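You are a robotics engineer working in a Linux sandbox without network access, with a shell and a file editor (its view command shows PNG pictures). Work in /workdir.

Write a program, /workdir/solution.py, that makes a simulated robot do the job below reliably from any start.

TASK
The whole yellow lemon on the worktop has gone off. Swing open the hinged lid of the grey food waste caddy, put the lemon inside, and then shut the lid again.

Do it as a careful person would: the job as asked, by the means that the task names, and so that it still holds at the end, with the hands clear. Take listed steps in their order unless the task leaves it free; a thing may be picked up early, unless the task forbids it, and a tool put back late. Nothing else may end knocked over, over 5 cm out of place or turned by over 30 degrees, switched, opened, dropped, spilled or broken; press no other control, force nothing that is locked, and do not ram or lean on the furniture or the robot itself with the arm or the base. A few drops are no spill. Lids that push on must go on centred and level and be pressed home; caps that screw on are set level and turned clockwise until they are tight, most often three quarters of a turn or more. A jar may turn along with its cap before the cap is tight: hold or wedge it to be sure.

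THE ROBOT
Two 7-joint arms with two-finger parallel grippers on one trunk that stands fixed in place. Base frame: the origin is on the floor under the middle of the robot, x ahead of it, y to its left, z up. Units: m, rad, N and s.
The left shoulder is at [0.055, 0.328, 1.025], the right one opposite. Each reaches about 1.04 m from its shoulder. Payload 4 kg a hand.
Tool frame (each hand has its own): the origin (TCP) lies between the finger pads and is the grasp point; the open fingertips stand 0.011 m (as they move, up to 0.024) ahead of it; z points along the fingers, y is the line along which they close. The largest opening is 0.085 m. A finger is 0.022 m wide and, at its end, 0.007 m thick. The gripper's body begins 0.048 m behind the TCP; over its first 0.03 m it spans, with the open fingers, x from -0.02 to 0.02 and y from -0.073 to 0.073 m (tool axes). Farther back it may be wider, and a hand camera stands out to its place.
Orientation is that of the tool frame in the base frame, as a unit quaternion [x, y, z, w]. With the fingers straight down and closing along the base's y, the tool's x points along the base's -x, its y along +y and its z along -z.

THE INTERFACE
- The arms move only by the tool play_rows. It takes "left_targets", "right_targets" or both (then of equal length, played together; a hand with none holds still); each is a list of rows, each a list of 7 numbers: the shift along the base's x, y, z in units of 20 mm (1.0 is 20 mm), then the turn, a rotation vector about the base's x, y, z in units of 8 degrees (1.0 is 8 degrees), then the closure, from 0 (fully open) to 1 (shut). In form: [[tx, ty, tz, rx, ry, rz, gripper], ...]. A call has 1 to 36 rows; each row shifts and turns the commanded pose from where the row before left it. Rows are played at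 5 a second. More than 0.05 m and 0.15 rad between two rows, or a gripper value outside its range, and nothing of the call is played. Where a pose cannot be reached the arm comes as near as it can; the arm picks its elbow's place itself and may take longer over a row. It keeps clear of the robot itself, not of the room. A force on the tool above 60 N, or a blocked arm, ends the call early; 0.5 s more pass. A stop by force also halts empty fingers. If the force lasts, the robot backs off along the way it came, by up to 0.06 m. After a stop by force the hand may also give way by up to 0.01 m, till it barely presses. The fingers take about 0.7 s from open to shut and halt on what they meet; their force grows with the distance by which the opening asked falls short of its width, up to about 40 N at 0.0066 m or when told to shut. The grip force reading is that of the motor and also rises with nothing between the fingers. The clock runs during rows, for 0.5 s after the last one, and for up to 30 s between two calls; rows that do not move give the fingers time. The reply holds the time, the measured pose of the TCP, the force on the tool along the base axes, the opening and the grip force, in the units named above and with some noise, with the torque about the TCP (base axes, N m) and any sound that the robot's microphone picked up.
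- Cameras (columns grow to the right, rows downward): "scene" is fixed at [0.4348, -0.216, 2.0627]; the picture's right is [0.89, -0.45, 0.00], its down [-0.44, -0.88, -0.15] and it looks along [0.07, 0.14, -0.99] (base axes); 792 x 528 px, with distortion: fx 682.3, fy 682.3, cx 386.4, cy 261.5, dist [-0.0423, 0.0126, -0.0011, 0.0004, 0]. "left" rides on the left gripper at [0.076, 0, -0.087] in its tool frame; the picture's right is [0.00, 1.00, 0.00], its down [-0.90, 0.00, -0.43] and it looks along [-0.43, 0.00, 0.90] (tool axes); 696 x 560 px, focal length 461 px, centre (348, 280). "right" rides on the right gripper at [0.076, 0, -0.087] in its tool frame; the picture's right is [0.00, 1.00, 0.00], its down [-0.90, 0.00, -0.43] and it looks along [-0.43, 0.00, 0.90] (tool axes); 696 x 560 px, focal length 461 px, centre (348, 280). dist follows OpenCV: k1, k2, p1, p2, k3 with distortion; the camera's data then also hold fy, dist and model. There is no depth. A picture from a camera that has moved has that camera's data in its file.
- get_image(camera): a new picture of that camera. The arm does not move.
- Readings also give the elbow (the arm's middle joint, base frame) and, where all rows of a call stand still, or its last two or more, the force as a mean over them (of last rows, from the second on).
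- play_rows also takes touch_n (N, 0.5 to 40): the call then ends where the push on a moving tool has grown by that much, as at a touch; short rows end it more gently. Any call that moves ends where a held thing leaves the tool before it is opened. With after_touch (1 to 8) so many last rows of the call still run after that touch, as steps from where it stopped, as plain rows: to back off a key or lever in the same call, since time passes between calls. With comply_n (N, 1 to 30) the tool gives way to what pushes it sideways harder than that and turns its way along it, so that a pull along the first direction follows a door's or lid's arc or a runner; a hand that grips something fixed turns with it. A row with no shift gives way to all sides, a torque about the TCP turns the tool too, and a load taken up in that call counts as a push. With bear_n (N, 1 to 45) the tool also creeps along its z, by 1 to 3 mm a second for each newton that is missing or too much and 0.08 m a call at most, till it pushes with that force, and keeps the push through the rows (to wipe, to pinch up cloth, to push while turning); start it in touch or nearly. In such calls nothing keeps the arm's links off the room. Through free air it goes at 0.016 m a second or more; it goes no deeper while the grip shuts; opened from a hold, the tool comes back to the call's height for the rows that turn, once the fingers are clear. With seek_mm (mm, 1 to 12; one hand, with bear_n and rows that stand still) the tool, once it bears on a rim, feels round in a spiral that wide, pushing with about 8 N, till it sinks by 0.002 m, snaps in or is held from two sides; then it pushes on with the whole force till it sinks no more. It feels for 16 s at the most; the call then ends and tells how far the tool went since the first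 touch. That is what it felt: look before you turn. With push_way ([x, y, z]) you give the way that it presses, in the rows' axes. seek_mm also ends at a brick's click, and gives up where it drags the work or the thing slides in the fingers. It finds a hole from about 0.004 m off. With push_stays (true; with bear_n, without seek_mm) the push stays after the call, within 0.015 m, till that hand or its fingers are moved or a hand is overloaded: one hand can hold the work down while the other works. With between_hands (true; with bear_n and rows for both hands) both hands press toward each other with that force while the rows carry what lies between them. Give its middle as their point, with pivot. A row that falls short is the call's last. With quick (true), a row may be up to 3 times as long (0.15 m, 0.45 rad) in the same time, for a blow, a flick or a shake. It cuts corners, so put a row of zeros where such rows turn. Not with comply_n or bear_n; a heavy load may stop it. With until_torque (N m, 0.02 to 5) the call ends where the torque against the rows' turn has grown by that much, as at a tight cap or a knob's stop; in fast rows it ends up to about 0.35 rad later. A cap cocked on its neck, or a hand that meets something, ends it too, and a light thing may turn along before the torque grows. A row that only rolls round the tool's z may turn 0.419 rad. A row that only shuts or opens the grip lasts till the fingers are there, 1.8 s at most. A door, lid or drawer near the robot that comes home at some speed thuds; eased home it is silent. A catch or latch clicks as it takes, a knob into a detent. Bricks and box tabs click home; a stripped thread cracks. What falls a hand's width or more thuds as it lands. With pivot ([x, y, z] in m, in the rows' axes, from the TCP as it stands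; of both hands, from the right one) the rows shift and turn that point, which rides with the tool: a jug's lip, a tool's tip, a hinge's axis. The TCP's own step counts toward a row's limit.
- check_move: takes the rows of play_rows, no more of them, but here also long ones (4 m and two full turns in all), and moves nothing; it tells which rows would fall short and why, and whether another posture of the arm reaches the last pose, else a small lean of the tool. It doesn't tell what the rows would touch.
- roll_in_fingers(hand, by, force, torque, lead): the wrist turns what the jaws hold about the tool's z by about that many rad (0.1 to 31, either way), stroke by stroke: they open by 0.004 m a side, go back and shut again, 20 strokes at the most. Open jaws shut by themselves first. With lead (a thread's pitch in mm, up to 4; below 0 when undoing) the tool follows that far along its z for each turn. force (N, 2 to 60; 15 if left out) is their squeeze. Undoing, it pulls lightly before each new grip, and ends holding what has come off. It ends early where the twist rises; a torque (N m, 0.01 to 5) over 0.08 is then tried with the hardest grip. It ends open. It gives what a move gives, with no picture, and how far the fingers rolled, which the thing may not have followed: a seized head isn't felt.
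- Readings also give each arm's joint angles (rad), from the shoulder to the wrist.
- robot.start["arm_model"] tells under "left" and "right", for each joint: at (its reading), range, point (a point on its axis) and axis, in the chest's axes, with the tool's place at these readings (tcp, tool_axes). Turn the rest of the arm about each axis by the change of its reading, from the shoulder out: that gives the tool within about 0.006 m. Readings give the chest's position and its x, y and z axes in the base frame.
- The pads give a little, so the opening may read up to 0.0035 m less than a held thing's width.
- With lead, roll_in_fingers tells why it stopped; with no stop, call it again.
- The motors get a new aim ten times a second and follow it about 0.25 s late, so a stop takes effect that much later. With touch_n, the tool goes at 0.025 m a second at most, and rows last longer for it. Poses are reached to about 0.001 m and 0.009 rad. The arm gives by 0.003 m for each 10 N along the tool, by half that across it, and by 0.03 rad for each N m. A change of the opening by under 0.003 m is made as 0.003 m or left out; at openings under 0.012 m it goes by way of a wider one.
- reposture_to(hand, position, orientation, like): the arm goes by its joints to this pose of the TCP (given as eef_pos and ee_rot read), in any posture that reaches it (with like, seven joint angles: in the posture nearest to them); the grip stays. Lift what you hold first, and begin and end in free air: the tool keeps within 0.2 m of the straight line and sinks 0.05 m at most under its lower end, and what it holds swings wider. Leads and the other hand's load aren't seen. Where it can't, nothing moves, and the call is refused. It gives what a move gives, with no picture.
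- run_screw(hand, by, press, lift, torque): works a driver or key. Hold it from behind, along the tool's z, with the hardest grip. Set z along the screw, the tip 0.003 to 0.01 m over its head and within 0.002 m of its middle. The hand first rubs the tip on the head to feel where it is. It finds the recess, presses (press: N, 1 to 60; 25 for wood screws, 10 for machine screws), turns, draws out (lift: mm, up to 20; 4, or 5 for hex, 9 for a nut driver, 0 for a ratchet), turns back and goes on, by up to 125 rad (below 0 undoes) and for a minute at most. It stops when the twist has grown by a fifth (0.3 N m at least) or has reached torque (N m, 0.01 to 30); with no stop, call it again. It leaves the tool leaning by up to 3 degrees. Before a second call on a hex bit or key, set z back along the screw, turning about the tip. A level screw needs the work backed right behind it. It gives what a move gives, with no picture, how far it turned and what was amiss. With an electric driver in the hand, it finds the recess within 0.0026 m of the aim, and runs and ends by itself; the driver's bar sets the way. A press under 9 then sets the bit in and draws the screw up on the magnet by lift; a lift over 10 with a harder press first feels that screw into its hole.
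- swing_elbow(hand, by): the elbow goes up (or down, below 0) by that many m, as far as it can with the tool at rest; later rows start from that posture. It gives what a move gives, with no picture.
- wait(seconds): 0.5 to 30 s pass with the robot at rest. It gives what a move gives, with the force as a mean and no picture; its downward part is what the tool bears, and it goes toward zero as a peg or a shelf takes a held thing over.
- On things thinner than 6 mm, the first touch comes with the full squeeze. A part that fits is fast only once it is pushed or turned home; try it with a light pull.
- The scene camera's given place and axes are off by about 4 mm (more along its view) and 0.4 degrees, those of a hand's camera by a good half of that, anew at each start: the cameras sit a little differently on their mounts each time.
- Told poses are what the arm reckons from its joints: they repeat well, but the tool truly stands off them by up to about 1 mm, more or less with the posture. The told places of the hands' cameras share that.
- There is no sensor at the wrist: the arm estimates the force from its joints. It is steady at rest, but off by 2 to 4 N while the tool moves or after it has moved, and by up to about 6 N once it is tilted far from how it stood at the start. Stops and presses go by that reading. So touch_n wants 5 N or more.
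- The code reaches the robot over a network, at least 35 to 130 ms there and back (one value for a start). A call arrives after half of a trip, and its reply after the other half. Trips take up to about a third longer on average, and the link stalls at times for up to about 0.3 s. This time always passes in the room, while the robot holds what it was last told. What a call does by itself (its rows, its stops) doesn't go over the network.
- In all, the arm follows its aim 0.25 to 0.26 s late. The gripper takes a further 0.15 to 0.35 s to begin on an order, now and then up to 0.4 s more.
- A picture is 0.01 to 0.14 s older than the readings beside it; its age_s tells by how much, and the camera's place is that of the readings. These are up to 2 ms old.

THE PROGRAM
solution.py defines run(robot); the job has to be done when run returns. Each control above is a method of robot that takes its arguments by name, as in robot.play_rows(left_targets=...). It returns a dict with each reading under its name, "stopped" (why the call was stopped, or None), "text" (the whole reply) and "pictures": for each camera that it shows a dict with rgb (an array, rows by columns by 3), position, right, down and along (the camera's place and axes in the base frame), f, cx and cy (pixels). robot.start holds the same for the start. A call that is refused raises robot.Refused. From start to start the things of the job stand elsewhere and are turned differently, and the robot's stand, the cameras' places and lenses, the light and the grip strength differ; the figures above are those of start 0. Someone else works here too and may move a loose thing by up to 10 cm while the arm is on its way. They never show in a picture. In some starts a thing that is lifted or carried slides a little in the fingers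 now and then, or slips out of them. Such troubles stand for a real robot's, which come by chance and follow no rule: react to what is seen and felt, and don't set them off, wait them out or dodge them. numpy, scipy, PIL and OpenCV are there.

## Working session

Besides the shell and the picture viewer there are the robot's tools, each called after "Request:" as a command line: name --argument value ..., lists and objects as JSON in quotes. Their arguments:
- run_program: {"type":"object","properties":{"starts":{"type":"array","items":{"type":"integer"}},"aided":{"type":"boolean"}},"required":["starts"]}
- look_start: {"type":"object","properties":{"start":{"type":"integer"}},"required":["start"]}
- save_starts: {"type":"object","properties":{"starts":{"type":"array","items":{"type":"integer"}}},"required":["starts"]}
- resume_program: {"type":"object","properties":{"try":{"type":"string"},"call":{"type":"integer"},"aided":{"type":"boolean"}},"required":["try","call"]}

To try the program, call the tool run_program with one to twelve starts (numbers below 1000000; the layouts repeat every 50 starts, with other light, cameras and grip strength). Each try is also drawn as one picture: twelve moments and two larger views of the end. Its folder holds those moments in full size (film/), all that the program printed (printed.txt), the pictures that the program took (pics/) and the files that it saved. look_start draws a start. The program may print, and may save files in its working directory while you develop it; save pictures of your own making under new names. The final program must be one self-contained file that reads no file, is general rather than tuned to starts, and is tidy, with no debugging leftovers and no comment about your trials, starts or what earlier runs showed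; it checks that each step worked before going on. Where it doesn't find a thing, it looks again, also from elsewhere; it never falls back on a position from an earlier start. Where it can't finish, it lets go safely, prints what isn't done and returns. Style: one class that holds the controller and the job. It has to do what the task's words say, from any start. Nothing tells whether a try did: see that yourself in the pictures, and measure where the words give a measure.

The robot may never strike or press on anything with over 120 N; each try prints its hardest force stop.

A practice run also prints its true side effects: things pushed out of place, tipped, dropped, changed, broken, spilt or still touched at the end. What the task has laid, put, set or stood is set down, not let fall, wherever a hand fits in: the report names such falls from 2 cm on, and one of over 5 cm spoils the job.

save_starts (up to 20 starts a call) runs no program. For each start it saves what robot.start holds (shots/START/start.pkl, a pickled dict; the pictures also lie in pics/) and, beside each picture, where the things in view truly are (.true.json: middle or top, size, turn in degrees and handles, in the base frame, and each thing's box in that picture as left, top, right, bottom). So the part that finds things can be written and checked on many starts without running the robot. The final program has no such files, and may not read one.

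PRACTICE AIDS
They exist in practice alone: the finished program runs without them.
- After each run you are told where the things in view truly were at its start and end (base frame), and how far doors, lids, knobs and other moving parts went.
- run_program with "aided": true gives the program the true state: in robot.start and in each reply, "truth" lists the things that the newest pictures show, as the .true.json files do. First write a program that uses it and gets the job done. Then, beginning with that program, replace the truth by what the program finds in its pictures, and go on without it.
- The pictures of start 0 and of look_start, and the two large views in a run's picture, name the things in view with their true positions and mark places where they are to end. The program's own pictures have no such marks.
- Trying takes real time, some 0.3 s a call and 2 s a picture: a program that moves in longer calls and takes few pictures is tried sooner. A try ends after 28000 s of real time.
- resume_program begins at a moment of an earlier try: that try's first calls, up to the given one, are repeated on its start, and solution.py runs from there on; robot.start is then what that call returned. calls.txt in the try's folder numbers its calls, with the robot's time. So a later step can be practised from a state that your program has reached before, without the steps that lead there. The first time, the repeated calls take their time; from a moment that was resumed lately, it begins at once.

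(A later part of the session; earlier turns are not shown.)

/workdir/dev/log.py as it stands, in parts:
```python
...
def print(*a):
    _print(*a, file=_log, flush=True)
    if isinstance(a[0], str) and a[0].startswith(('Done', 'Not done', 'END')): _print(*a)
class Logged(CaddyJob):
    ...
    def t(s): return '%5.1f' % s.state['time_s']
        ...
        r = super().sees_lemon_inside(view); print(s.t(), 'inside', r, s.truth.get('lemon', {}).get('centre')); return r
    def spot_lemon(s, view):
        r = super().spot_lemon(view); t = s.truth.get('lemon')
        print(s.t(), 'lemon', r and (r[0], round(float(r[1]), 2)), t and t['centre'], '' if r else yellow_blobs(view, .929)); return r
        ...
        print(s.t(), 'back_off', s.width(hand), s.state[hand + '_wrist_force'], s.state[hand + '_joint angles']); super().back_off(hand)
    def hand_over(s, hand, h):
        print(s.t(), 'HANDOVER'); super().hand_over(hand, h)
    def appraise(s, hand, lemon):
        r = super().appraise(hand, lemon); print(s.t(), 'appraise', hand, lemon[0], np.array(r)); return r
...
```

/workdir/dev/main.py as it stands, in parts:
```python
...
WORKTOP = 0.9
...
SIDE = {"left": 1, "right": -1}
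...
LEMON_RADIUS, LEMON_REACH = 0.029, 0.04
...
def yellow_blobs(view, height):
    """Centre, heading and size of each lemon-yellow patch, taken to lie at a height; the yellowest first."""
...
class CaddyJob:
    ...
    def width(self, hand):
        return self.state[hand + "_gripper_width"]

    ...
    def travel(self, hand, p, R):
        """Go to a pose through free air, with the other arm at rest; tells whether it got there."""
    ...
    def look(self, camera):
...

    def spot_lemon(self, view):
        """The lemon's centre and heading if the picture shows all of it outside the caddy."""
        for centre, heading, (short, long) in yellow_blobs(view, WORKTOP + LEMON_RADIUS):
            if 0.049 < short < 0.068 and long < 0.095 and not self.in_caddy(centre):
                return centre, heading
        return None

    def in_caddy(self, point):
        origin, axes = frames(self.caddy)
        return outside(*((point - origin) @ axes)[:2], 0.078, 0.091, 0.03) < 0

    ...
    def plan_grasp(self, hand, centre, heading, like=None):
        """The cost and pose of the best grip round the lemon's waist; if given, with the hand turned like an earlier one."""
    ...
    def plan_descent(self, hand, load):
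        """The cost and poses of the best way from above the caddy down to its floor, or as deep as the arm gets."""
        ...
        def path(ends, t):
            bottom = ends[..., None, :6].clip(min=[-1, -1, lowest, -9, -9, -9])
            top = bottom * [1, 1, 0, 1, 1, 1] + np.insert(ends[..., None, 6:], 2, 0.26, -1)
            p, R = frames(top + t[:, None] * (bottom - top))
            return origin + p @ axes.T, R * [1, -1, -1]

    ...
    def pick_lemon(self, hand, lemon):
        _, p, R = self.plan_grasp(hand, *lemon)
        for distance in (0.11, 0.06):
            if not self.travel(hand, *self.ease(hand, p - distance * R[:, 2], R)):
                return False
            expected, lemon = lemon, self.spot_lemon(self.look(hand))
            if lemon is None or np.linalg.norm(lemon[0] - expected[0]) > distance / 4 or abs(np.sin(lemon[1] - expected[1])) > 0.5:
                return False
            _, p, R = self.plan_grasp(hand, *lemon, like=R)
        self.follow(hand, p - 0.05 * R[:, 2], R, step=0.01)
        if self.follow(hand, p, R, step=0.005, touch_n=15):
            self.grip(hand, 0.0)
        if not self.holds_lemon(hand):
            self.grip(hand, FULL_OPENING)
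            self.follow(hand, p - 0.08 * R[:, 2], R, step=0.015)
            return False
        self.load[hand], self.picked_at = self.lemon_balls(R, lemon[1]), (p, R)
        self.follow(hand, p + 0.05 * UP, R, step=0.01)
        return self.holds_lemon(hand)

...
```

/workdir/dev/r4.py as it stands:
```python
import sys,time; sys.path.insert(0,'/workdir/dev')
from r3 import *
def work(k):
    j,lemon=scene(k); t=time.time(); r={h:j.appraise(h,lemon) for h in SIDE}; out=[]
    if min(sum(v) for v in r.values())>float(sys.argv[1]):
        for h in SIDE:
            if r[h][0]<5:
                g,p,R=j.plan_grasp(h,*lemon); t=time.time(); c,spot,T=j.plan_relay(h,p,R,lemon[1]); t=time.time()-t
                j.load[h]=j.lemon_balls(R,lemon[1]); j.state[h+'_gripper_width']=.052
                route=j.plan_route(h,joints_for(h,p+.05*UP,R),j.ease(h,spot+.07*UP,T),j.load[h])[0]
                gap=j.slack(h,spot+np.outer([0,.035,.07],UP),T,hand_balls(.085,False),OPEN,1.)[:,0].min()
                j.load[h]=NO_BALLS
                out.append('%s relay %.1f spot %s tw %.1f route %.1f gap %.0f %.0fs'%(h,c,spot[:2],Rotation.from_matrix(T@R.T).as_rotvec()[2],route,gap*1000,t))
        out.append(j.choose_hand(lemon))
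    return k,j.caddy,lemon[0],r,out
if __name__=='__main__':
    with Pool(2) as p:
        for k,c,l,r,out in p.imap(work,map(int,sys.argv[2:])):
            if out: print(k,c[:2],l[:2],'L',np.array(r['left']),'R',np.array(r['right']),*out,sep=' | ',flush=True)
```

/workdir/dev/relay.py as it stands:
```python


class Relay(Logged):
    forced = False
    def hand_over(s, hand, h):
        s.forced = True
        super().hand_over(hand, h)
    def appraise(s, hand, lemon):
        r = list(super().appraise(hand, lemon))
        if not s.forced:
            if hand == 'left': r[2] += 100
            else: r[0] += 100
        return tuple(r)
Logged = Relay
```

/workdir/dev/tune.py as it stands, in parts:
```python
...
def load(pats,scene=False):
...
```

```bash
cd /workdir && python - <<'E'
s=open('dev/log.py').read()
a='''    def hand_over(s, hand, h):
        print(s.t(), 'HANDOVER'); super().hand_over(hand, h)
'''
b='''    def choose_hand(s, lemon):
        r = super().choose_hand(lemon); print(s.t(), 'CHOOSE', r); return r
    def plan_relay(s, hand, p, R, h):
        r = super().plan_relay(hand, p, R, h); print(s.t(), 'HANDOVER plan', hand, '%.1f' % r[0], r[1]); return r
    def lay_down(s, hand, p, R):
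        super().lay_down(hand, p, R); print(s.t(), 'LAY', hand, p, s.width(hand))
'''
assert a in s
open('dev/log.py','w').write(s.replace(a,b))
open('dev/relay.py','w').write('''

class Relay(Logged):
    forced = False
    def choose_hand(s, lemon):
        r = super().choose_hand(lemon)
        if s.forced: return r
        s.forced = True
        return min(SIDE, key=lambda h: s.plan_grasp(h, *lemon)[0]), True
Logged = Relay
''')
open('dev/stuck.py','w').write('''

class Stuck(Logged):
    """First put_in fails at the top; on odd starts the first lay_down has no route either."""
    n = 0
    m = 0
    def put_in(s, hand):
        s.n += 1
        if s.n > 1: return super().put_in(hand)
        _, p, R = s.plan_descent(hand, s.load[hand]); s.travel(hand, p[0], R[0]); print(s.t(), 'FAULT put_in'); return False
    def lay_down(s, hand, p, R):
        s.m += 1
        if s.m > 1 or int(abs(s.truth['lemon']['centre'][0]) * 1000) % 2 == 2 or not NOROUTE: return super().lay_down(hand, p, R)
        print(s.t(), 'FAULT lay_down'); t = s.travel; s.travel = lambda *a: False
        super().lay_down(hand, p, R); s.travel = t
Logged = Stuck
NOROUTE = True
''')
E
OMP_NUM_THREADS=1 OPENBLAS_NUM_THREADS=1 python dev/r4.py 0 46 49 34 28 99 138 143 146 181 201 238 242 | cut -c1-260; cat dev/main.py dev/log.py dev/relay.py > solution.py
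```

```text
46 | [ 0.6  -0.16] | [0.85 0.12] | L | [ 0.29  0.85 17.86] | R | [2.55 2.14 0.  ] | left relay 2.8 spot [0.77 0.04] tw -0.5 route 0.2 gap 30 2s | right relay 20.2 spot [0.77 0.04] tw -0.5 route 1.4 gap 38 2s | ('right', False)
49 | [ 0.65 -0.34] | [0.59 0.35] | L | [ 0.    0.93 13.81] | R | [23.3   1.12  0.01] | left relay 1.2 spot [0.62 0.04] tw 0.0 route 0.2 gap 56 2s | ('left', True)
34 | [ 0.65 -0.27] | [0.69 0.41] | L | [0.   0.48 2.06] | R | [89.01  0.83  0.01] | left relay 1.1 spot [0.68 0.21] tw 1.0 route 0.2 gap 56 2s | ('left', False)
28 | [ 0.67 -0.29] | [0.64 0.35] | L | [0.   0.41 3.68] | R | [1.56 0.59 0.83] | left relay 1.6 spot [0.65 0.16] tw -0.5 route 0.2 gap 56 2s | right relay 4.2 spot [0.64 0.26] tw 0.0 route 0.3 gap 40 2s | ('right', False)
99 | [ 0.65 -0.34] | [0.66 0.34] | L | [ 0.    0.47 10.64] | R | [2.33 0.59 4.01] | left relay 4.7 spot [0.65 0.14] tw -0.5 route 0.2 gap 57 2s | right relay 12.0 spot [0.66 0.24] tw 0.0 route 0.3 gap 38 2s | ('right', False)
138 | [ 0.72 -0.27] | [0.75 0.4 ] | L | [ 0.15  0.47 10.42] | R | [32.35  0.83  2.4 ] | left relay 3.5 spot [0.74 0.1 ] tw 1.5 route 0.2 gap 51 2s | ('left', True)
143 | [ 0.69 -0.29] | [0.67 0.22] | L | [0.   0.48 6.63] | R | [0.97 0.5  8.86] | left relay 10.0 spot [0.67 0.22] tw 1.0 route 0.2 gap 57 2s | right relay 7.2 spot [0.67 0.15] tw 0.0 route 0.2 gap 43 2s | ('left', False)
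146 | [ 0.65 -0.15] | [0.94 0.03] | L | [3.92 2.15 7.87] | R | [33.62  7.04  0.04] | left relay 8.6 spot [ 0.85 -0.02] tw -1.0 route 0.8 gap 8 3s | ('left', True)
181 | [0.7  0.06] | [0.65 0.46] | L | [ 0.    0.47 14.11] | R | [5.19 1.14 0.22] | left relay 3.9 spot [0.67 0.34] tw -0.5 route 0.2 gap 57 2s | ('left', True)
201 | [ 0.69 -0.25] | [0.73 0.22] | L | [0.09 1.4  4.23] | R | [1.74 0.73 4.41] | left relay 7.8 spot [0.72 0.08] tw 1.5 route 0.2 gap 52 2s | right relay 4.8 spot [0.72 0.08] tw -1.5 route 0.4 gap 26 2s | ('left', False)
238 | [ 0.73 -0.29] | [0.75 0.18] | L | [ 0.05  0.48 19.49] | R | [8.77 0.8  0.07] | left relay 1.1 spot [0.74 0.11] tw 1.0 route 0.2 gap 55 2s | ('left', True)
242 | [ 0.73 -0.14] | [0.72 0.07] | L | [ 0.79  3.02 37.18] | R | [8.55 3.79 0.15] | left relay 9.0 spot [0.72 0.07] tw 1.0 route 0.9 gap 11 2s | ('right', False)
```

Request:
run_program --starts '[96,146,149,134,107,141,116,138]' --aided true

```text
start 96: the program ran to its end; ended at 256 s after 86 calls; force stops 0; side effects: none; picture: runs/033_start96/film.png
truly, at the start (base frame, m): food waste caddy lid middle [0.605, -0.162, 1.095], turned to -0.0 degrees (shut 0.0, open 108.0); lemon middle [0.847, 0.124, 0.928]; food waste caddy middle [0.604, -0.161, 0.994], turned 48.0 degrees; food waste caddy handle middle [0.534, -0.098, 1.053], turned to -94.0 degrees (shut -94.0, open 94.0); sponge middle [0.697, -0.47, 0.914]; greasy plate middle [0.442, -0.682, 0.91], turned -135.0 degrees
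truly, at the end (base frame, m): food waste caddy lid middle [0.595, -0.153, 1.095], turned to -0.0 degrees (shut 0.0, open 108.0); lemon middle [0.564, -0.169, 0.932]; food waste caddy middle [0.594, -0.152, 0.994], turned 48.0 degrees; dish cloth middle [0.11, -0.797, 0.901], its own corners [[0.111, -0.601, 0.901], [-0.08, -0.788, 0.902], [0.106, -0.984, 0.901], [0.297, -0.797, 0.903]], 100% lying open; tall glass middle [0.269, -0.933, 0.975], turned -135.0 degrees; tumbler middle [0.343, -0.852, 0.946], turned -135.0 degrees; greasy plate middle [0.442, -0.682, 0.91], turned -135.0 degrees
truly, parts that move: food waste caddy lid turns from 0 (shut) to 108 (open) degrees: -0 at the start, -0 to 108 on the way, -0 at the end; food waste caddy handle turns from -94 (shut) to 94 (open) degrees: -94 at the start, -94 to -94 on the way, -94 at the end; spray rocker turns from 12 (shut) to 0 (open) degrees: 0 at the start, 0 to 0 on the way, 0 at the end; pause button slides from 3 (shut) to 0 (open) mm: -0 at the start, -0 to -0 on the way, -0 at the end; spray head slides from 0 (shut) to 150 (open) mm: -0 at the start, -0 to -0 on the way, -0 at the end
Done: the lemon lies in the caddy and the lid is shut.
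END 255.9 cpu 35

start 146: the program ran to its end; ended at 219 s after 78 calls; force stops 0; side effects: none; picture: runs/033_start146/film.png
truly, at the start (base frame, m): food waste caddy lid middle [0.605, -0.162, 1.095], turned to -0.0 degrees (shut 0.0, open 108.0); lemon middle [0.847, 0.124, 0.928]; food waste caddy middle [0.604, -0.161, 0.994], turned 48.0 degrees; food waste caddy handle middle [0.534, -0.098, 1.053], turned to -94.0 degrees (shut -94.0, open 94.0); sponge middle [0.697, -0.47, 0.914]; greasy plate middle [0.442, -0.682, 0.91], turned -135.0 degrees
truly, at the end (base frame, m): food waste caddy lid middle [0.594, -0.153, 1.095], turned to -0.0 degrees (shut 0.0, open 108.0); lemon middle [0.553, -0.174, 0.932]; food waste caddy middle [0.594, -0.152, 0.994], turned 49.0 degrees; dish cloth middle [0.11, -0.797, 0.901], its own corners [[0.111, -0.601, 0.901], [-0.08, -0.788, 0.902], [0.106, -0.984, 0.901], [0.297, -0.797, 0.903]], 100% lying open; greasy plate middle [0.442, -0.682, 0.91], turned -135.0 degrees
truly, parts that move: food waste caddy lid turns from 0 (shut) to 108 (open) degrees: -0 at the start, -0 to 108 on the way, -0 at the end; food waste caddy handle turns from -94 (shut) to 94 (open) degrees: -94 at the start, -94 to -94 on the way, -94 at the end; spray head slides from 0 (shut) to 150 (open) mm: -0 at the start, -0 to -0 on the way, -0 at the end; spray rocker turns from 12 (shut) to 0 (open) degrees: 0 at the start, 0 to 0 on the way, 0 at the end; pause button slides from 3 (shut) to 0 (open) mm: -0 at the start, -0 to -0 on the way, -0 at the end
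Done: the lemon lies in the caddy and the lid is shut.
END 218.4 cpu 28

start 149: the program ran to its end; ended at 243 s after 89 calls; force stops 0; side effects: none; picture: runs/033_start149/film.png
truly, at the start (base frame, m): food waste caddy lid middle [0.645, -0.342, 1.095], turned to -0.0 degrees (shut 0.0, open 108.0); lemon middle [0.594, 0.346, 0.928]; food waste caddy middle [0.645, -0.341, 0.994], turned 1.0 degrees; food waste caddy handle middle [0.643, -0.247, 1.053], turned to -94.0 degrees (shut -94.0, open 94.0)
truly, at the end (base frame, m): food waste caddy lid middle [0.613, -0.25, 1.095], turned to -0.0 degrees (shut 0.0, open 108.0); lemon middle [0.611, -0.252, 0.932]
truly, parts that move: food waste caddy lid turns from 0 (shut) to 108 (open) degrees: -0 at the start, -0 to 108 on the way, -0 at the end; food waste caddy handle turns from -94 (shut) to 94 (open) degrees: -94 at the start, -94 to -94 on the way, -94 at the end; spray rocker turns from 12 (shut) to 0 (open) degrees: 0 at the start, 0 to 0 on the way, 0 at the end; spray head slides from 0 (shut) to 150 (open) mm: -0 at the start, -0 to -0 on the way, -0 at the end; pause button slides from 3 (shut) to 0 (open) mm: -0 at the start, -0 to -0 on the way, -0 at the end
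Done: the lemon lies in the caddy and the lid is shut.
END 242.6 cpu 30

start 134: the program ran to its end; ended at 231 s after 80 calls; force stops 0; side effects: none; picture: runs/033_start134/film.png
truly, at the start (base frame, m): food waste caddy lid middle [0.649, -0.269, 1.095], turned to -0.0 degrees (shut 0.0, open 108.0); lemon middle [0.694, 0.409, 0.928]; food waste caddy middle [0.65, -0.269, 0.994], turned -102.0 degrees; food waste caddy handle middle [0.742, -0.288, 1.053], turned to -94.0 degrees (shut -94.0, open 94.0)
truly, at the end (base frame, m): food waste caddy lid middle [0.648, -0.271, 1.095], turned to -0.0 degrees (shut 0.0, open 108.0); lemon middle [0.651, -0.23, 0.932]; food waste caddy middle [0.649, -0.271, 0.994], turned -101.0 degrees
truly, parts that move: food waste caddy lid turns from 0 (shut) to 108 (open) degrees: -0 at the start, -0 to 108 on the way, -0 at the end; food waste caddy handle turns from -94 (shut) to 94 (open) degrees: -94 at the start, -94 to -94 on the way, -94 at the end; toaster browning dial turns from 0 (shut) to 250 (open) degrees: 100 at the start, 100 to 100 on the way, 100 at the end; spray rocker turns from 12 (shut) to 0 (open) degrees: 0 at the start, 0 to 0 on the way, 0 at the end; spray head slides from 0 (shut) to 150 (open) mm: -0 at the start, -0 to -0 on the way, -0 at the end; top drawer slides from 0 (shut) to 475 (open) mm: 0 at the start, 0 to 0 on the way, 0 at the end
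Done: the lemon lies in the caddy and the lid is shut.
END 231.0 cpu 27

start 107: the program ran to its end; ended at 215 s after 83 calls; force stops 0; side effects: none; picture: runs/033_start107/film.png
truly, at the start (base frame, m): food waste caddy lid middle [0.424, -0.526, 1.096], turned to -0.0 degrees (shut 0.0, open 108.0); lemon middle [0.669, -0.226, 0.928]; food waste caddy middle [0.424, -0.527, 0.995], turned 144.0 degrees; food waste caddy handle middle [0.368, -0.602, 1.054], turned to -94.0 degrees (shut -94.0, open 94.0); sponge middle [0.414, -0.824, 0.914]; greasy plate middle [0.159, -1.036, 0.91], turned -135.0 degrees
truly, at the end (base frame, m): food waste caddy lid middle [0.419, -0.525, 1.095], turned to -0.0 degrees (shut 0.0, open 108.0); food waste caddy middle [0.418, -0.526, 0.994], turned 144.0 degrees; food waste caddy handle middle [0.364, -0.602, 1.053], turned to -94.0 degrees (shut -94.0, open 94.0); sponge middle [0.414, -0.824, 0.914]; greasy plate middle [0.159, -1.036, 0.91], turned -135.0 degrees
truly, parts that move: food waste caddy lid turns from 0 (shut) to 108 (open) degrees: -0 at the start, -0 to 108 on the way, -0 at the end; food waste caddy handle turns from -94 (shut) to 94 (open) degrees: -94 at the start, -94 to -94 on the way, -94 at the end; pause button slides from 3 (shut) to 0 (open) mm: -0 at the start, -0 to -0 on the way, -0 at the end; spray rocker turns from 12 (shut) to 0 (open) degrees: 0 at the start, 0 to 0 on the way, 0 at the end; spray head slides from 0 (shut) to 150 (open) mm: -0 at the start, -0 to -0 on the way, -0 at the end; tap spout turns from -29 (shut) to 75 (open) degrees: -29.3 at the start, -29.3 to -29.3 on the way, -29.3 at the end; strainer knob slides from 0 (shut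) to 4 (open) mm: 0 at the start, 0 to 0 on the way, 0 at the end
Done: the lemon lies in the caddy and the lid is shut.
END 215.3 cpu 25

start 141: the program ran to its end; ended at 188 s after 76 calls; force stops 0; side effects: none; picture: runs/033_start141/film.png
truly, at the start (base frame, m): food waste caddy lid middle [0.454, -0.555, 1.095], turned to -0.0 degrees (shut 0.0, open 108.0); lemon middle [0.532, -0.339, 0.928]; food waste caddy middle [0.455, -0.555, 0.994], turned -97.0 degrees; food waste caddy handle middle [0.548, -0.567, 1.053], turned to -94.0 degrees (shut -94.0, open 94.0); sponge middle [0.449, -0.859, 0.914]
truly, at the end (base frame, m): food waste caddy lid middle [0.456, -0.554, 1.095], turned to -0.0 degrees (shut 0.0, open 108.0); food waste caddy middle [0.457, -0.554, 0.994], turned -97.0 degrees; food waste caddy handle middle [0.55, -0.565, 1.053], turned to -94.0 degrees (shut -94.0, open 94.0); sponge middle [0.449, -0.859, 0.914]
truly, parts that move: food waste caddy lid turns from 0 (shut) to 108 (open) degrees: -0 at the start, -0 to 108 on the way, -0 at the end; food waste caddy handle turns from -94 (shut) to 94 (open) degrees: -94 at the start, -94 to -94 on the way, -94 at the end; pause button slides from 3 (shut) to 0 (open) mm: -0 at the start, -0 to -0 on the way, -0 at the end; spray rocker turns from 12 (shut) to 0 (open) degrees: 0 at the start, 0 to 0 on the way, 0 at the end; spray head slides from 0 (shut) to 150 (open) mm: -0 at the start, -0 to -0 on the way, -0 at the end; tap spout turns from -29 (shut) to 75 (open) degrees: -29.3 at the start, -29.3 to -29.3 on the way, -29.3 at the end
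Done: the lemon lies in the caddy and the lid is shut.
END 187.9 cpu 28

start 116: the program ran to its end; ended at 220 s after 78 calls; force stops 0; side effects: none; picture: runs/033_start116/film.png
truly, at the start (base frame, m): food waste caddy lid middle [0.655, -0.069, 1.095], turned to -0.0 degrees (shut 0.0, open 108.0); lemon middle [0.683, 0.112, 0.928]; food waste caddy middle [0.654, -0.069, 0.994], turned 98.0 degrees; food waste caddy handle middle [0.561, -0.083, 1.053], turned to -94.0 degrees (shut -94.0, open 94.0)
truly, at the end (base frame, m): food waste caddy lid middle [0.647, -0.07, 1.095], turned to -0.0 degrees (shut 0.0, open 108.0); lemon middle [0.643, -0.094, 0.932]; food waste caddy middle [0.646, -0.07, 0.994], turned 98.0 degrees
truly, parts that move: food waste caddy lid turns from 0 (shut) to 108 (open) degrees: -0 at the start, -0 to 108 on the way, -0 at the end; food waste caddy handle turns from -94 (shut) to 94 (open) degrees: -94 at the start, -94 to -94 on the way, -94 at the end; strainer knob slides from 0 (shut) to 4 (open) mm: 0 at the start, 0 to 0 on the way, 0 at the end
Done: the lemon lies in the caddy and the lid is shut.
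END 219.6 cpu 26

start 138: the program ran to its end; ended at 229 s after 77 calls; force stops 0; side effects: none; picture: runs/033_start138/film.png
truly, at the start (base frame, m): food waste caddy lid middle [0.672, -0.281, 1.095], turned to -0.0 degrees (shut 0.0, open 108.0); lemon middle [0.687, -0.048, 0.928]; food waste caddy middle [0.671, -0.28, 0.994], turned 37.0 degrees; food waste caddy handle middle [0.614, -0.205, 1.053], turned to -94.0 degrees (shut -94.0, open 94.0)
truly, at the end (base frame, m): food waste caddy lid middle [0.673, -0.278, 1.095], turned to -0.0 degrees (shut 0.0, open 108.0); food waste caddy middle [0.672, -0.277, 0.994], turned 37.0 degrees
truly, parts that move: food waste caddy lid turns from 0 (shut) to 108 (open) degrees: -0 at the start, -0 to 108 on the way, -0 at the end; food waste caddy handle turns from -94 (shut) to 94 (open) degrees: -94 at the start, -94 to -94 on the way, -94 at the end; spray rocker turns from 12 (shut) to 0 (open) degrees: 0 at the start, 0 to 0 on the way, 0 at the end; spray head slides from 0 (shut) to 150 (open) mm: -0 at the start, -0 to -0 on the way, -0 at the end; strainer knob slides from 0 (shut) to 4 (open) mm: 0 at the start, 0 to 0 on the way, 0 at the end
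Done: the lemon lies in the caddy and the lid is shut.
END 229.3 cpu 25
```

```bash
cd /workdir && for d in runs/033_*; do echo == $d; grep -E '!!|##|confirm False|swing False|HANDOVER|NO ROUTE|LAY|PUT|PICK|set_down' $d/log.txt | cut -c1-200; done
```

```text
== runs/033_start107
 93.1 PICK right True 0.0499
 93.1 HANDOVER plan right 29.2 [ 0.634 -0.27   0.932]
104.7 set_down [ 0.634 -0.27   0.942] [ 0.634 -0.269  0.933] tilt 0
106.7 LAY right [ 0.634 -0.27   0.932] 0.0847
139.2 PICK right True 0.0499
158.2 set_down [ 0.406 -0.52   0.954] [ 0.407 -0.52   0.939] tilt 0
164.2 PUT right True [0.405, -0.516, 0.933] true [ 0.418 -0.53 ] lid 108 xy err [0. 0.] tab err(u,s,n) [-1.3 -1.3 -0.5]
175.0   !! right None [('right hand out of reach, approached as far as the arm can', 'row 1')] [1.5, -2.0, 1.1] [ 0.737  0.223 -0.538] 0.005 [-1.99, 0.817, -0.625, 1.3, -1.169, 1.972, 1.831]
== runs/033_start116
 93.1 PICK left True 0.0521
 93.1 HANDOVER plan left 6.8 [0.685 0.112 0.932]
103.7 set_down [0.686 0.112 0.942] [0.686 0.112 0.934] tilt 15
105.7 LAY left [0.685 0.112 0.932] 0.0851
137.2 PICK left True 0.0515
155.5 set_down [ 0.652 -0.083  0.956] [ 0.652 -0.083  0.94 ] tilt 21
161.5 PUT left True [0.649, -0.092, 0.932] true [ 0.648 -0.069] lid 108 xy err [-1. -0.] tab err(u,s,n) [0.5 0.3 0.3]
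== runs/033_start134
100.6 PICK left True 0.0512
100.6 HANDOVER plan left 1.1 [0.681 0.205 0.932]
112.5 set_down [0.681 0.204 0.942] [0.68  0.204 0.934] tilt 1
114.5 LAY left [0.681 0.205 0.932] 0.0853
147.4 PICK right True 0.0512
168.4 set_down [ 0.663 -0.243  0.954] [ 0.663 -0.243  0.943] tilt 6
174.6 PUT right True [0.65, -0.229, 0.932] true [ 0.647 -0.271] lid 108 xy err [ 0. -0.] tab err(u,s,n) [-0.5  0.2 -0.5]
== runs/033_start138
 99.2 PICK right True 0.0512
 99.2 HANDOVER plan right 38.7 [ 0.689 -0.044  0.932]
111.3 set_down [ 0.688 -0.044  0.942] [ 0.689 -0.044  0.933] tilt 10
113.4 LAY right [ 0.689 -0.044  0.932] 0.0852
154.2 PICK right True 0.0512
176.7 set_down [ 0.679 -0.282  0.955] [ 0.679 -0.282  0.938] tilt 5
182.9 PUT right True [0.682, -0.288, 0.932] true [ 0.671 -0.278] lid 108 xy err [ 0. -1.] tab err(u,s,n) [-0.5 -1.8  1.7]
213.2   ## heard: thud
== runs/033_start141
 79.5 PICK right True 0.05
 79.5 HANDOVER plan right 33.0 [ 0.536 -0.337  0.932]
 91.2 set_down [ 0.536 -0.338  0.943] [ 0.536 -0.338  0.933] tilt 0
 93.2 LAY right [ 0.536 -0.337  0.932] 0.0851
119.3 PICK right True 0.0503
143.2 set_down [ 0.443 -0.54   0.952] [ 0.443 -0.54   0.939] tilt 1
149.2 PUT right True [0.441, -0.537, 0.932] true [ 0.457 -0.554] lid 108 xy err [-1. -1.] tab err(u,s,n) [-0.6  1.5 -0. ]
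== runs/033_start146
 75.3 HANDOVER plan left 3.9 [ 0.736 -0.     0.932]
 99.5 PICK left True 0.0504
 99.5 HANDOVER plan left 3.2 [0.772 0.04  0.932]
110.0 set_down [0.772 0.041 0.942] [0.772 0.042 0.933] tilt 33
112.0 LAY left [0.772 0.04  0.932] 0.0853
148.0 PICK right True 0.0507
167.9 set_down [ 0.573 -0.166  0.955] [ 0.573 -0.167  0.943] tilt 3
173.9 PUT right True [0.553, -0.174, 0.932] true [ 0.594 -0.153] lid 108 xy err [1. 0.] tab err(u,s,n) [-0.7  2.5  0.8]
== runs/033_start149
 37.1 confirm False score 0.09 true [ 0.621 -0.284] lid -0 xy err [ 24. -56.] tab err(u,s,n) [56.7 26.4  0.9]
 42.2 swing False
115.5 PICK left True 0.0517
115.5 HANDOVER plan left 1.1 [0.604 0.077 0.932]
127.2 set_down [0.606 0.077 0.942] [0.605 0.077 0.934] tilt 0
129.2 LAY left [0.604 0.077 0.932] 0.0851
165.7 PICK right True 0.0521
187.9 set_down [ 0.613 -0.262  0.956] [ 0.613 -0.261  0.939] tilt 2
194.2 PUT right True [0.611, -0.253, 0.932] true [ 0.612 -0.25 ] lid 108 xy err [-1. -0.] tab err(u,s,n) [-1.   1.1  0.5]
== runs/033_start96
 73.3 HANDOVER plan left 3.0 [0.771 0.038 0.932]
 96.5 PICK left True 0.0496
 96.5 HANDOVER plan left 4.0 [ 0.735 -0.001  0.932]
110.1 set_down [ 0.735 -0.001  0.942] [ 0.735 -0.001  0.933] tilt 33
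112.0 LAY left [ 0.735 -0.001  0.932] 0.0852
139.8 PICK right False 0.0852
153.0 HANDOVER plan left 5.1 [ 0.733 -0.006  0.932]
183.2 PICK right True 0.05
204.9 set_down [ 0.586 -0.16   0.952] [ 0.586 -0.159  0.943] tilt 1
210.6 PUT right True [0.563, -0.17, 0.932] true [ 0.594 -0.153] lid 108 xy err [ 1. -2.] tab err(u,s,n) [-1.  -1.5 -0.5]
```

```bash
cd /workdir && cut -c1-230 runs/033_start149/log.txt | sed -n 1,40p; echo; sed -n '/LAY/,/PICK right True/p' runs/033_start96/log.txt | cut -c1-230; echo; grep -B6 -A8 '!!' runs/033_start107/log.txt | cut -c1-230
```

```text
 20.4 find_caddy [ 0.652 -0.34   0.9    4.732 -0.001 -0.001] 0 true [ 0.645 -0.341] lid -0 xy err [7. 1.] tab err(u,s,n) [-0.8  6.6  0.1]
 20.4 SWING 1.4 right [-0.009  0.244  1.   ] [2.5 2.5 2.5 2.5]
 20.4 route right 0.00 gap 118
 32.4 at right [ 0.598 -0.368  1.246] elbow off 0.002 -> 0.002 [-0.12  0.43  0.06  0.69 -0.16  1.77 -1.42]
 32.4 survey 0.0063 score 0.52 true [ 0.645 -0.341] lid -0 xy err [0. 1.] tab err(u,s,n) [-0.8  0.6  0.7]
 32.4 route right 0.00 gap 61
 35.1 at right [ 0.625 -0.453  1.186] elbow off 0.003 -> 0.003 [-0.18  0.49  0.11  0.79 -0.08  1.61 -1.29]
 35.1 confirm True score 0.52 true [ 0.645 -0.341] lid -0 xy err [0. 1.] tab err(u,s,n) [-0.8  0.5  0.9]
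 37.1 confirm False score 0.09 true [ 0.621 -0.284] lid -0 xy err [ 24. -56.] tab err(u,s,n) [56.7 26.4  0.9]
 37.1 back_off 0.0851 [1.9, -0.3, 1.5] [-0.185, 0.504, 0.066, 0.956, -0.045, 1.433, -1.306]
 42.2 swing False
 42.2 route right 0.00 gap 85
 47.8 at right [ 0.138 -0.676  1.177] elbow off 0.007 -> 0.007 [-0.99 -0.01  0.36  1.46  0.    1.55  0.  ]
 47.8 find_caddy [ 0.618 -0.262  0.9    4.697 -0.001 -0.   ] 0 true [ 0.612 -0.263] lid -0 xy err [6. 1.] tab err(u,s,n) [-0.7  6.5  0. ]
 47.8 SWING 1.2 right [0.009 0.    1.   ] [ -77.5 -107.5 -142.5 -170. ]
 47.8 route right 0.00 gap 117
 56.0 at right [ 0.606 -0.388  1.236] elbow off 0.004 -> 0.004 [-0.52  0.62  0.02  0.7  -0.88  1.9  -1.4 ]
 56.0 survey 0.0071 score 0.58 true [ 0.612 -0.263] lid -0 xy err [-1. -0.] tab err(u,s,n) [ 0.9 -0.6  0.3]
 56.0 route right 0.02 gap 82
 59.4 at right [ 0.606 -0.469  1.123] elbow off 0.029 -> 0.029 [-0.78  1.02 -0.2   0.73 -1.05  2.01 -1.24]
 59.4 confirm True score 0.56 true [ 0.612 -0.263] lid -0 xy err [-1. -0.] tab err(u,s,n) [ 0.7 -0.6  0. ]
 61.4 confirm True score 0.53 true [ 0.612 -0.263] lid -0 xy err [-1. -0.] tab err(u,s,n) [ 0.7 -0.5  0.1]
 67.0 grip right 0.0655 0.0699 18.5 [-0.3, -2.8, 0.7]
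 80.8 back_off 0.0699 [2.0, -0.5, 2.7] [-0.244, 0.644, -0.328, 0.738, -0.92, 1.665, -1.758]
 86.8 route right 0.00 gap 83
 89.8 at right [ 0.521 -0.393  1.289] elbow off 0.023 -> 0.023 [-0.75  0.4  -0.18  0.93 -0.83  1.88 -1.62]
 89.8 survey 0.0132 score 0.59 true [ 0.612 -0.25 ] lid 108 xy err [ 1. -0.] tab err(u,s,n) [-1.8  2.1  1.1]
 89.8 swing True
 89.8 route right 0.00 gap 191
 96.0 at right [ 0.137 -0.677  1.177] elbow off 0.006 -> 0.006 [-1.19 -0.    0.16  1.46  0.01  1.55 -0.  ]
 96.0 lemon (array([0.602, 0.349, 0.929]), -0.66) [0.594, 0.346, 0.928] 
 96.0 appraise left [0.602 0.349 0.929] [0.    0.75  0.768]
 96.0 appraise right [0.602 0.349 0.929] [26.781  1.094  0.011]
 96.0 CHOOSE ('left', False)
 96.0 route left 0.00 gap 129
105.8 at left [0.601 0.349 1.042] elbow off 0.085 -> 0.045 [-0.2   0.6  -0.33  1.07  0.19  1.5   0.57]
105.8 lemon (array([0.597, 0.345, 0.929]), 2.42) [0.594, 0.346, 0.928] 
105.8 route left 0.00 gap 79
107.3 at left [0.596 0.345 0.992] elbow off 0.051 -> 0.051 [-0.22  0.61 -0.34  1.22  0.2   1.34  0.61]
107.3 lemon (array([0.597, 0.345, 0.929]), 2.42) [0.594, 0.346, 0.928] 

112.0 LAY left [ 0.735 -0.001  0.932] 0.0852
112.0 route left 0.25 gap 23
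122.3 at left [0.138 0.676 1.177] elbow off 0.008 -> 0.008 [-0.98 -0.02  0.37  1.47  0.    1.54 -0.  ]
122.3 find_caddy [ 0.594 -0.158  0.9    5.554 -0.002  0.001] 108 true [ 0.594 -0.153] lid 108 xy err [-0. -5.] tab err(u,s,n) [-1.3 -3.3 -2.8]
122.3 lemon (array([ 0.733, -0.006,  0.929]), -0.76) [0.734, -0.002, 0.928] 
122.3 appraise left [ 0.733 -0.006  0.929] [ 0.143  1.07  16.848]
122.3 appraise right [ 0.733 -0.006  0.929] [1.497 1.57  0.001]
122.3 CHOOSE ('right', False)
122.3 route right 0.74 gap 23
139.8 at right [0.686 0.054 1.01 ] elbow off 0.005 -> 0.005 [0.88 0.99 0.1  0.67 0.71 1.37 1.55]
139.8 lemon (array([ 0.736, -0.003,  0.929]), -1.51) [0.734, -0.002, 0.928] 
139.8 PICK right False 0.0852
139.8 route right 0.75 gap 25
153.0 at right [ 0.138 -0.677  1.177] elbow off 0.011 -> 0.011 [-0.54 -0.03  0.79  1.47  0.02  1.55 -0.01]
153.0 find_caddy [ 0.594 -0.158  0.9    5.555 -0.002  0.001] 108 true [ 0.594 -0.153] lid 108 xy err [-0. -5.] tab err(u,s,n) [-1.5 -3.2 -2.7]
153.0 lemon (array([ 0.733, -0.006,  0.929]), -0.74) [0.734, -0.002, 0.928] 
153.0 appraise left [ 0.733 -0.006  0.929] [ 0.138  1.336 16.815]
153.0 appraise right [ 0.733 -0.006  0.929] [1.489 1.804 0.002]
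153.0 appraise right [ 0.733 -0.006  0.929] [1.511 1.63  0.003]
153.0 HANDOVER plan left 5.1 [ 0.733 -0.006  0.932]
153.0 CHOOSE ('right', False)
153.0 route right 0.72 gap 23
173.1 at right [0.687 0.055 1.008] elbow off 0.039 -> 0.039 [ 0.97  1.01  0.44  0.66  0.4   1.32 -1.48]
173.1 lemon (array([ 0.735, -0.003,  0.929]), -0.76) [0.734, -0.002, 0.928] 
173.1 route right 0.31 gap 25
175.2 at right [0.708 0.03  0.967] elbow off 0.044 -> 0.044 [ 0.94  1.06  0.46  0.72  0.4   1.24 -1.53]
175.2 lemon (array([ 0.735, -0.002,  0.929]), -0.75) [0.734, -0.002, 0.928] 
181.4 grip right 0.0000 0.0504 37.4 [-2.0, 1.9, 1.2]
183.2 PICK right True 0.05

164.2 PUT right True [0.405, -0.516, 0.933] true [ 0.418 -0.53 ] lid 108 xy err [0. 0.] tab err(u,s,n) [-1.3 -1.3 -0.5]
164.2 SWING 2.4 right [-0.009 -0.244  1.   ] [-2.5 -2.5 -2.5 -2.5]
164.2 route right 0.10 gap 57
170.1 at right [ 0.217 -0.705  1.228] elbow off 0.010 -> 0.010 [-1.85  0.5  -0.03  1.4  -1.11  2.05  2.14]
170.1 survey 0.0038 score 0.45 true [ 0.418 -0.53 ] lid 108 xy err [-3. -0.] tab err(u,s,n) [ 0.4 -1.2 -0.1]
170.1 route right 0.11 gap 54
175.0   !! right None [('right hand out of reach, approached as far as the arm can', 'row 1')] [1.5, -2.0, 1.1] [ 0.737  0.223 -0.538] 0.005 [-1.99, 0.817, -0.625, 1.3, -1.169, 1.972, 1.831]
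175.0 at right [ 0.256 -0.72   1.265] elbow off 0.113 -> 0.105 [-1.99  0.82 -0.62  1.3  -1.17  1.97  1.83]
175.0 confirm True score 0.47 true [ 0.418 -0.53 ] lid 108 xy err [-2.  1.] tab err(u,s,n) [-1.6 -0.6  0.2]
176.8 confirm True score 0.41 true [ 0.418 -0.53 ] lid 108 xy err [-1.  2.] tab err(u,s,n) [-1.8 -0.5  0.5]
181.8 grip right 0.0655 0.0696 19.7 [1.2, -4.7, 3.2]
201.3   .. right None [("right joints allow a turn about the tool's z of", [4.014, -2.793])] [-1.1, -1.9, 6.3] [2.379 1.171 3.226] 0.017 [-0.887, 0.236, -0.946, 1.559, 0.408, 1.279, 0.834]
201.3 back_off 0.0691 [-1.1, -1.9, 6.3] [-0.887, 0.236, -0.946, 1.559, 0.408, 1.279, 0.834]
203.7   .. right None [("right joints allow a turn about the tool's z of", [4.014, -2.793])] [0.2, -1.0, 0.3] [2.179 1.371 3.926] 0.021 [-0.887, 0.232, -0.946, 1.56, 0.408, 1.278, 0.834]
205.7   .. right None [("right joints allow a turn about the tool's z of", [4.014, -2.793])] [-0.2, -0.2, -1.8] [3.161 1.159 0.53 ] 0.010 [-0.85, 0.229, -0.946, 1.478, 0.394, 1.372, 0.834]
```

```bash
cd /workdir && python - <<'E'
import sys,pickle; sys.path.insert(0,'dev')
from main import *
V=pickle.load(open('runs/033_start96/views.pkl','rb'))
ims=[]
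for v in V:
    if v['why']=='pick_lemon' and v['t']>130:
        print(v['t'],v['camera'],yellow_blobs(v['view'],.929),v['truth']['lemon'].get('corners'))
        ims.append(v['view']['rgb'])
cv2.imwrite('dev/z.png',np.hstack(ims[:2])[...,::-1])
E
```

```text
139.8 right [(array([ 0.73556547, -0.00290841,  0.929     ]), np.float64(-1.513085839771195), array([0.05749875, 0.05971914]))] [[0.769, -0.032, 0.929], [0.755, 0.019, 0.926], [0.705, 0.024, 0.928], [0.71, -0.018, 0.93]]
173.1 right [(array([ 0.73517624, -0.00253665,  0.929     ]), np.float64(-0.7572395355332253), array([0.0591771 , 0.07743454]))] [[0.769, -0.032, 0.929], [0.755, 0.019, 0.926], [0.705, 0.024, 0.928], [0.71, -0.018, 0.93]]
175.2 right [(array([ 0.73479802, -0.00220388,  0.929     ]), np.float64(-0.7522352278844485), array([0.05927907, 0.07884029]))] [[0.769, -0.032, 0.929], [0.755, 0.019, 0.926], [0.705, 0.024, 0.928], [0.71, -0.018, 0.93]]
```

View /workdir/dev/z.png

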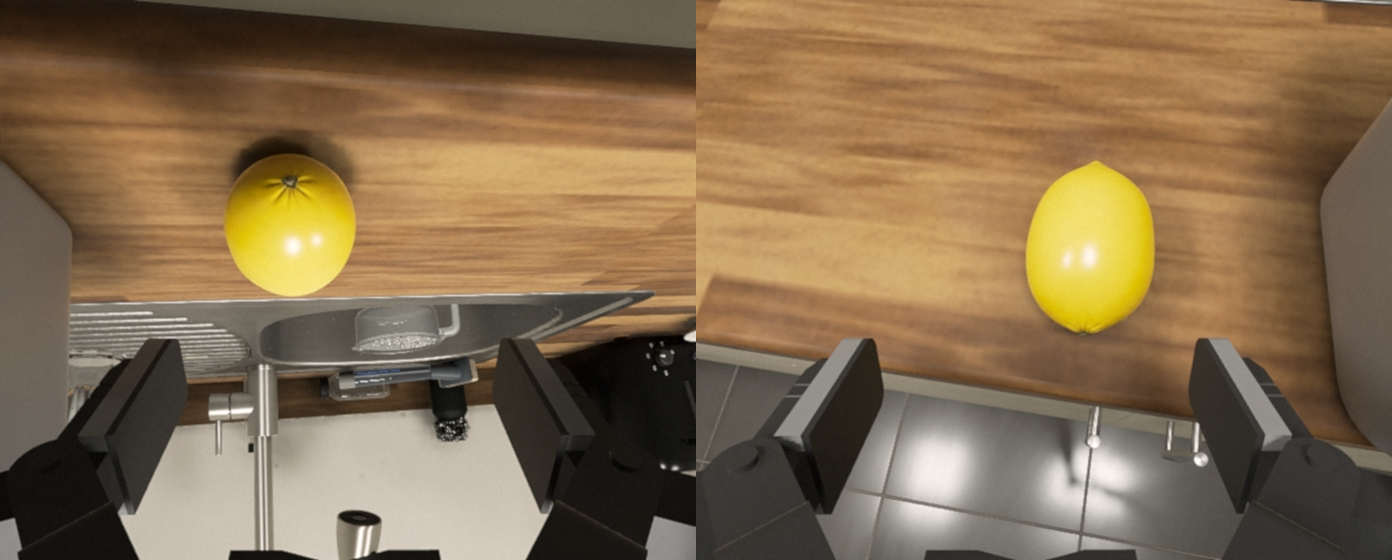

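```bash
cd /workdir && python - <<'E'
s=open('dev/main.py').read()
def rep(a,b):
    global s
    assert s.count(a)==1,(s.count(a),a)
    s=s.replace(a,b)
rep('''    def spot_lemon(self, view):
        """The lemon's centre and heading if the picture shows all of it outside the caddy."""
        for centre, heading, (short, long) in yellow_blobs(view, WORKTOP + LEMON_RADIUS):
            if 0.049 < short < 0.068 and long < 0.095 and not self.in_caddy(centre):
                return centre, heading
''','''    def spot_lemon(self, view, expected=None):
        """The lemon's centre and heading if the picture shows all of it outside the caddy."""
        for centre, heading, (short, long) in yellow_blobs(view, WORKTOP + LEMON_RADIUS):
            if 0.049 < short < 0.068 and long < 0.095 and not self.in_caddy(centre):
                # Seen end-on the lemon looks round and shows no heading.
                return centre, expected[1] if expected and long < 1.12 * short else heading
''')
rep('''self.spot_lemon(self.look(hand))
''','''self.spot_lemon(self.look(hand), lemon)
''')
open('dev/main.py','w').write(s)
s=open('dev/log.py').read()
rep('''    def spot_lemon(s, view):
        r = super().spot_lemon(view)''','''    def spot_lemon(s, view, e=None):
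        r = super().spot_lemon(view, e)''')
open('dev/log.py','w').write(s)
open('dev/stuck.py','w').write('''

class Stuck(Logged):
    """First put_in fails at the top; for some layouts the first lay_down has no route either."""
    n = 0
    m = 0
    def put_in(s, hand):
        s.n += 1
        if s.n > 1: return super().put_in(hand)
        _, p, R = s.plan_descent(hand, s.load[hand]); s.travel(hand, p[0], R[0]); print(s.t(), 'FAULT put_in'); return False
    def lay_down(s, hand, p, R):
        s.m += 1
        if s.m > 1 or s.truth['lemon']['centre'][2] < 0 or s.caddy[0] > 0.645: return super().lay_down(hand, p, R)
        print(s.t(), 'FAULT lay_down'); s.travel = lambda *a: False
        super().lay_down(hand, p, R); del s.travel
Logged = Stuck
''')
E
python - <<'E'
import sys,pickle,glob; sys.path.insert(0,'/workdir/dev')
from main import *
r=[]
for f in sorted(glob.glob('/workdir/runs/03[13]*/views.pkl')+glob.glob('/workdir/runs/02[4-7]*/views.pkl')):
    for v in pickle.load(open(f,'rb')):
        if v['why']=='pick_lemon' and v['truth'].get('lemon',{}).get('corners'):
            b=[b for b in yellow_blobs(v['view'],.929) if .049<b[2][0]<.068]
            t=v['truth']['lemon']; k=np.array(t['corners'])-t['centre']; a=k[np.linalg.norm(k,axis=1).argmax()]
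            if b: r.append((b[0][2][1]/b[0][2][0],abs((b[0][1]-np.arctan2(a[1],a[0])+np.pi/2)%np.pi-np.pi/2)))
r=np.array(sorted(r)); print(len(r)); print(np.round(r[:10],2).tolist(), r[10:,1].max())
E
cat dev/main.py dev/log.py dev/stuck.py > solution.py
```

```text
113
[[1.04, 0.8], [1.2, 0.08], [1.24, 0.08], [1.26, 0.04], [1.28, 0.05], [1.28, 0.06], [1.28, 0.04], [1.28, 0.03], [1.29, 0.03], [1.29, 0.05]] 0.08376453449725751
```

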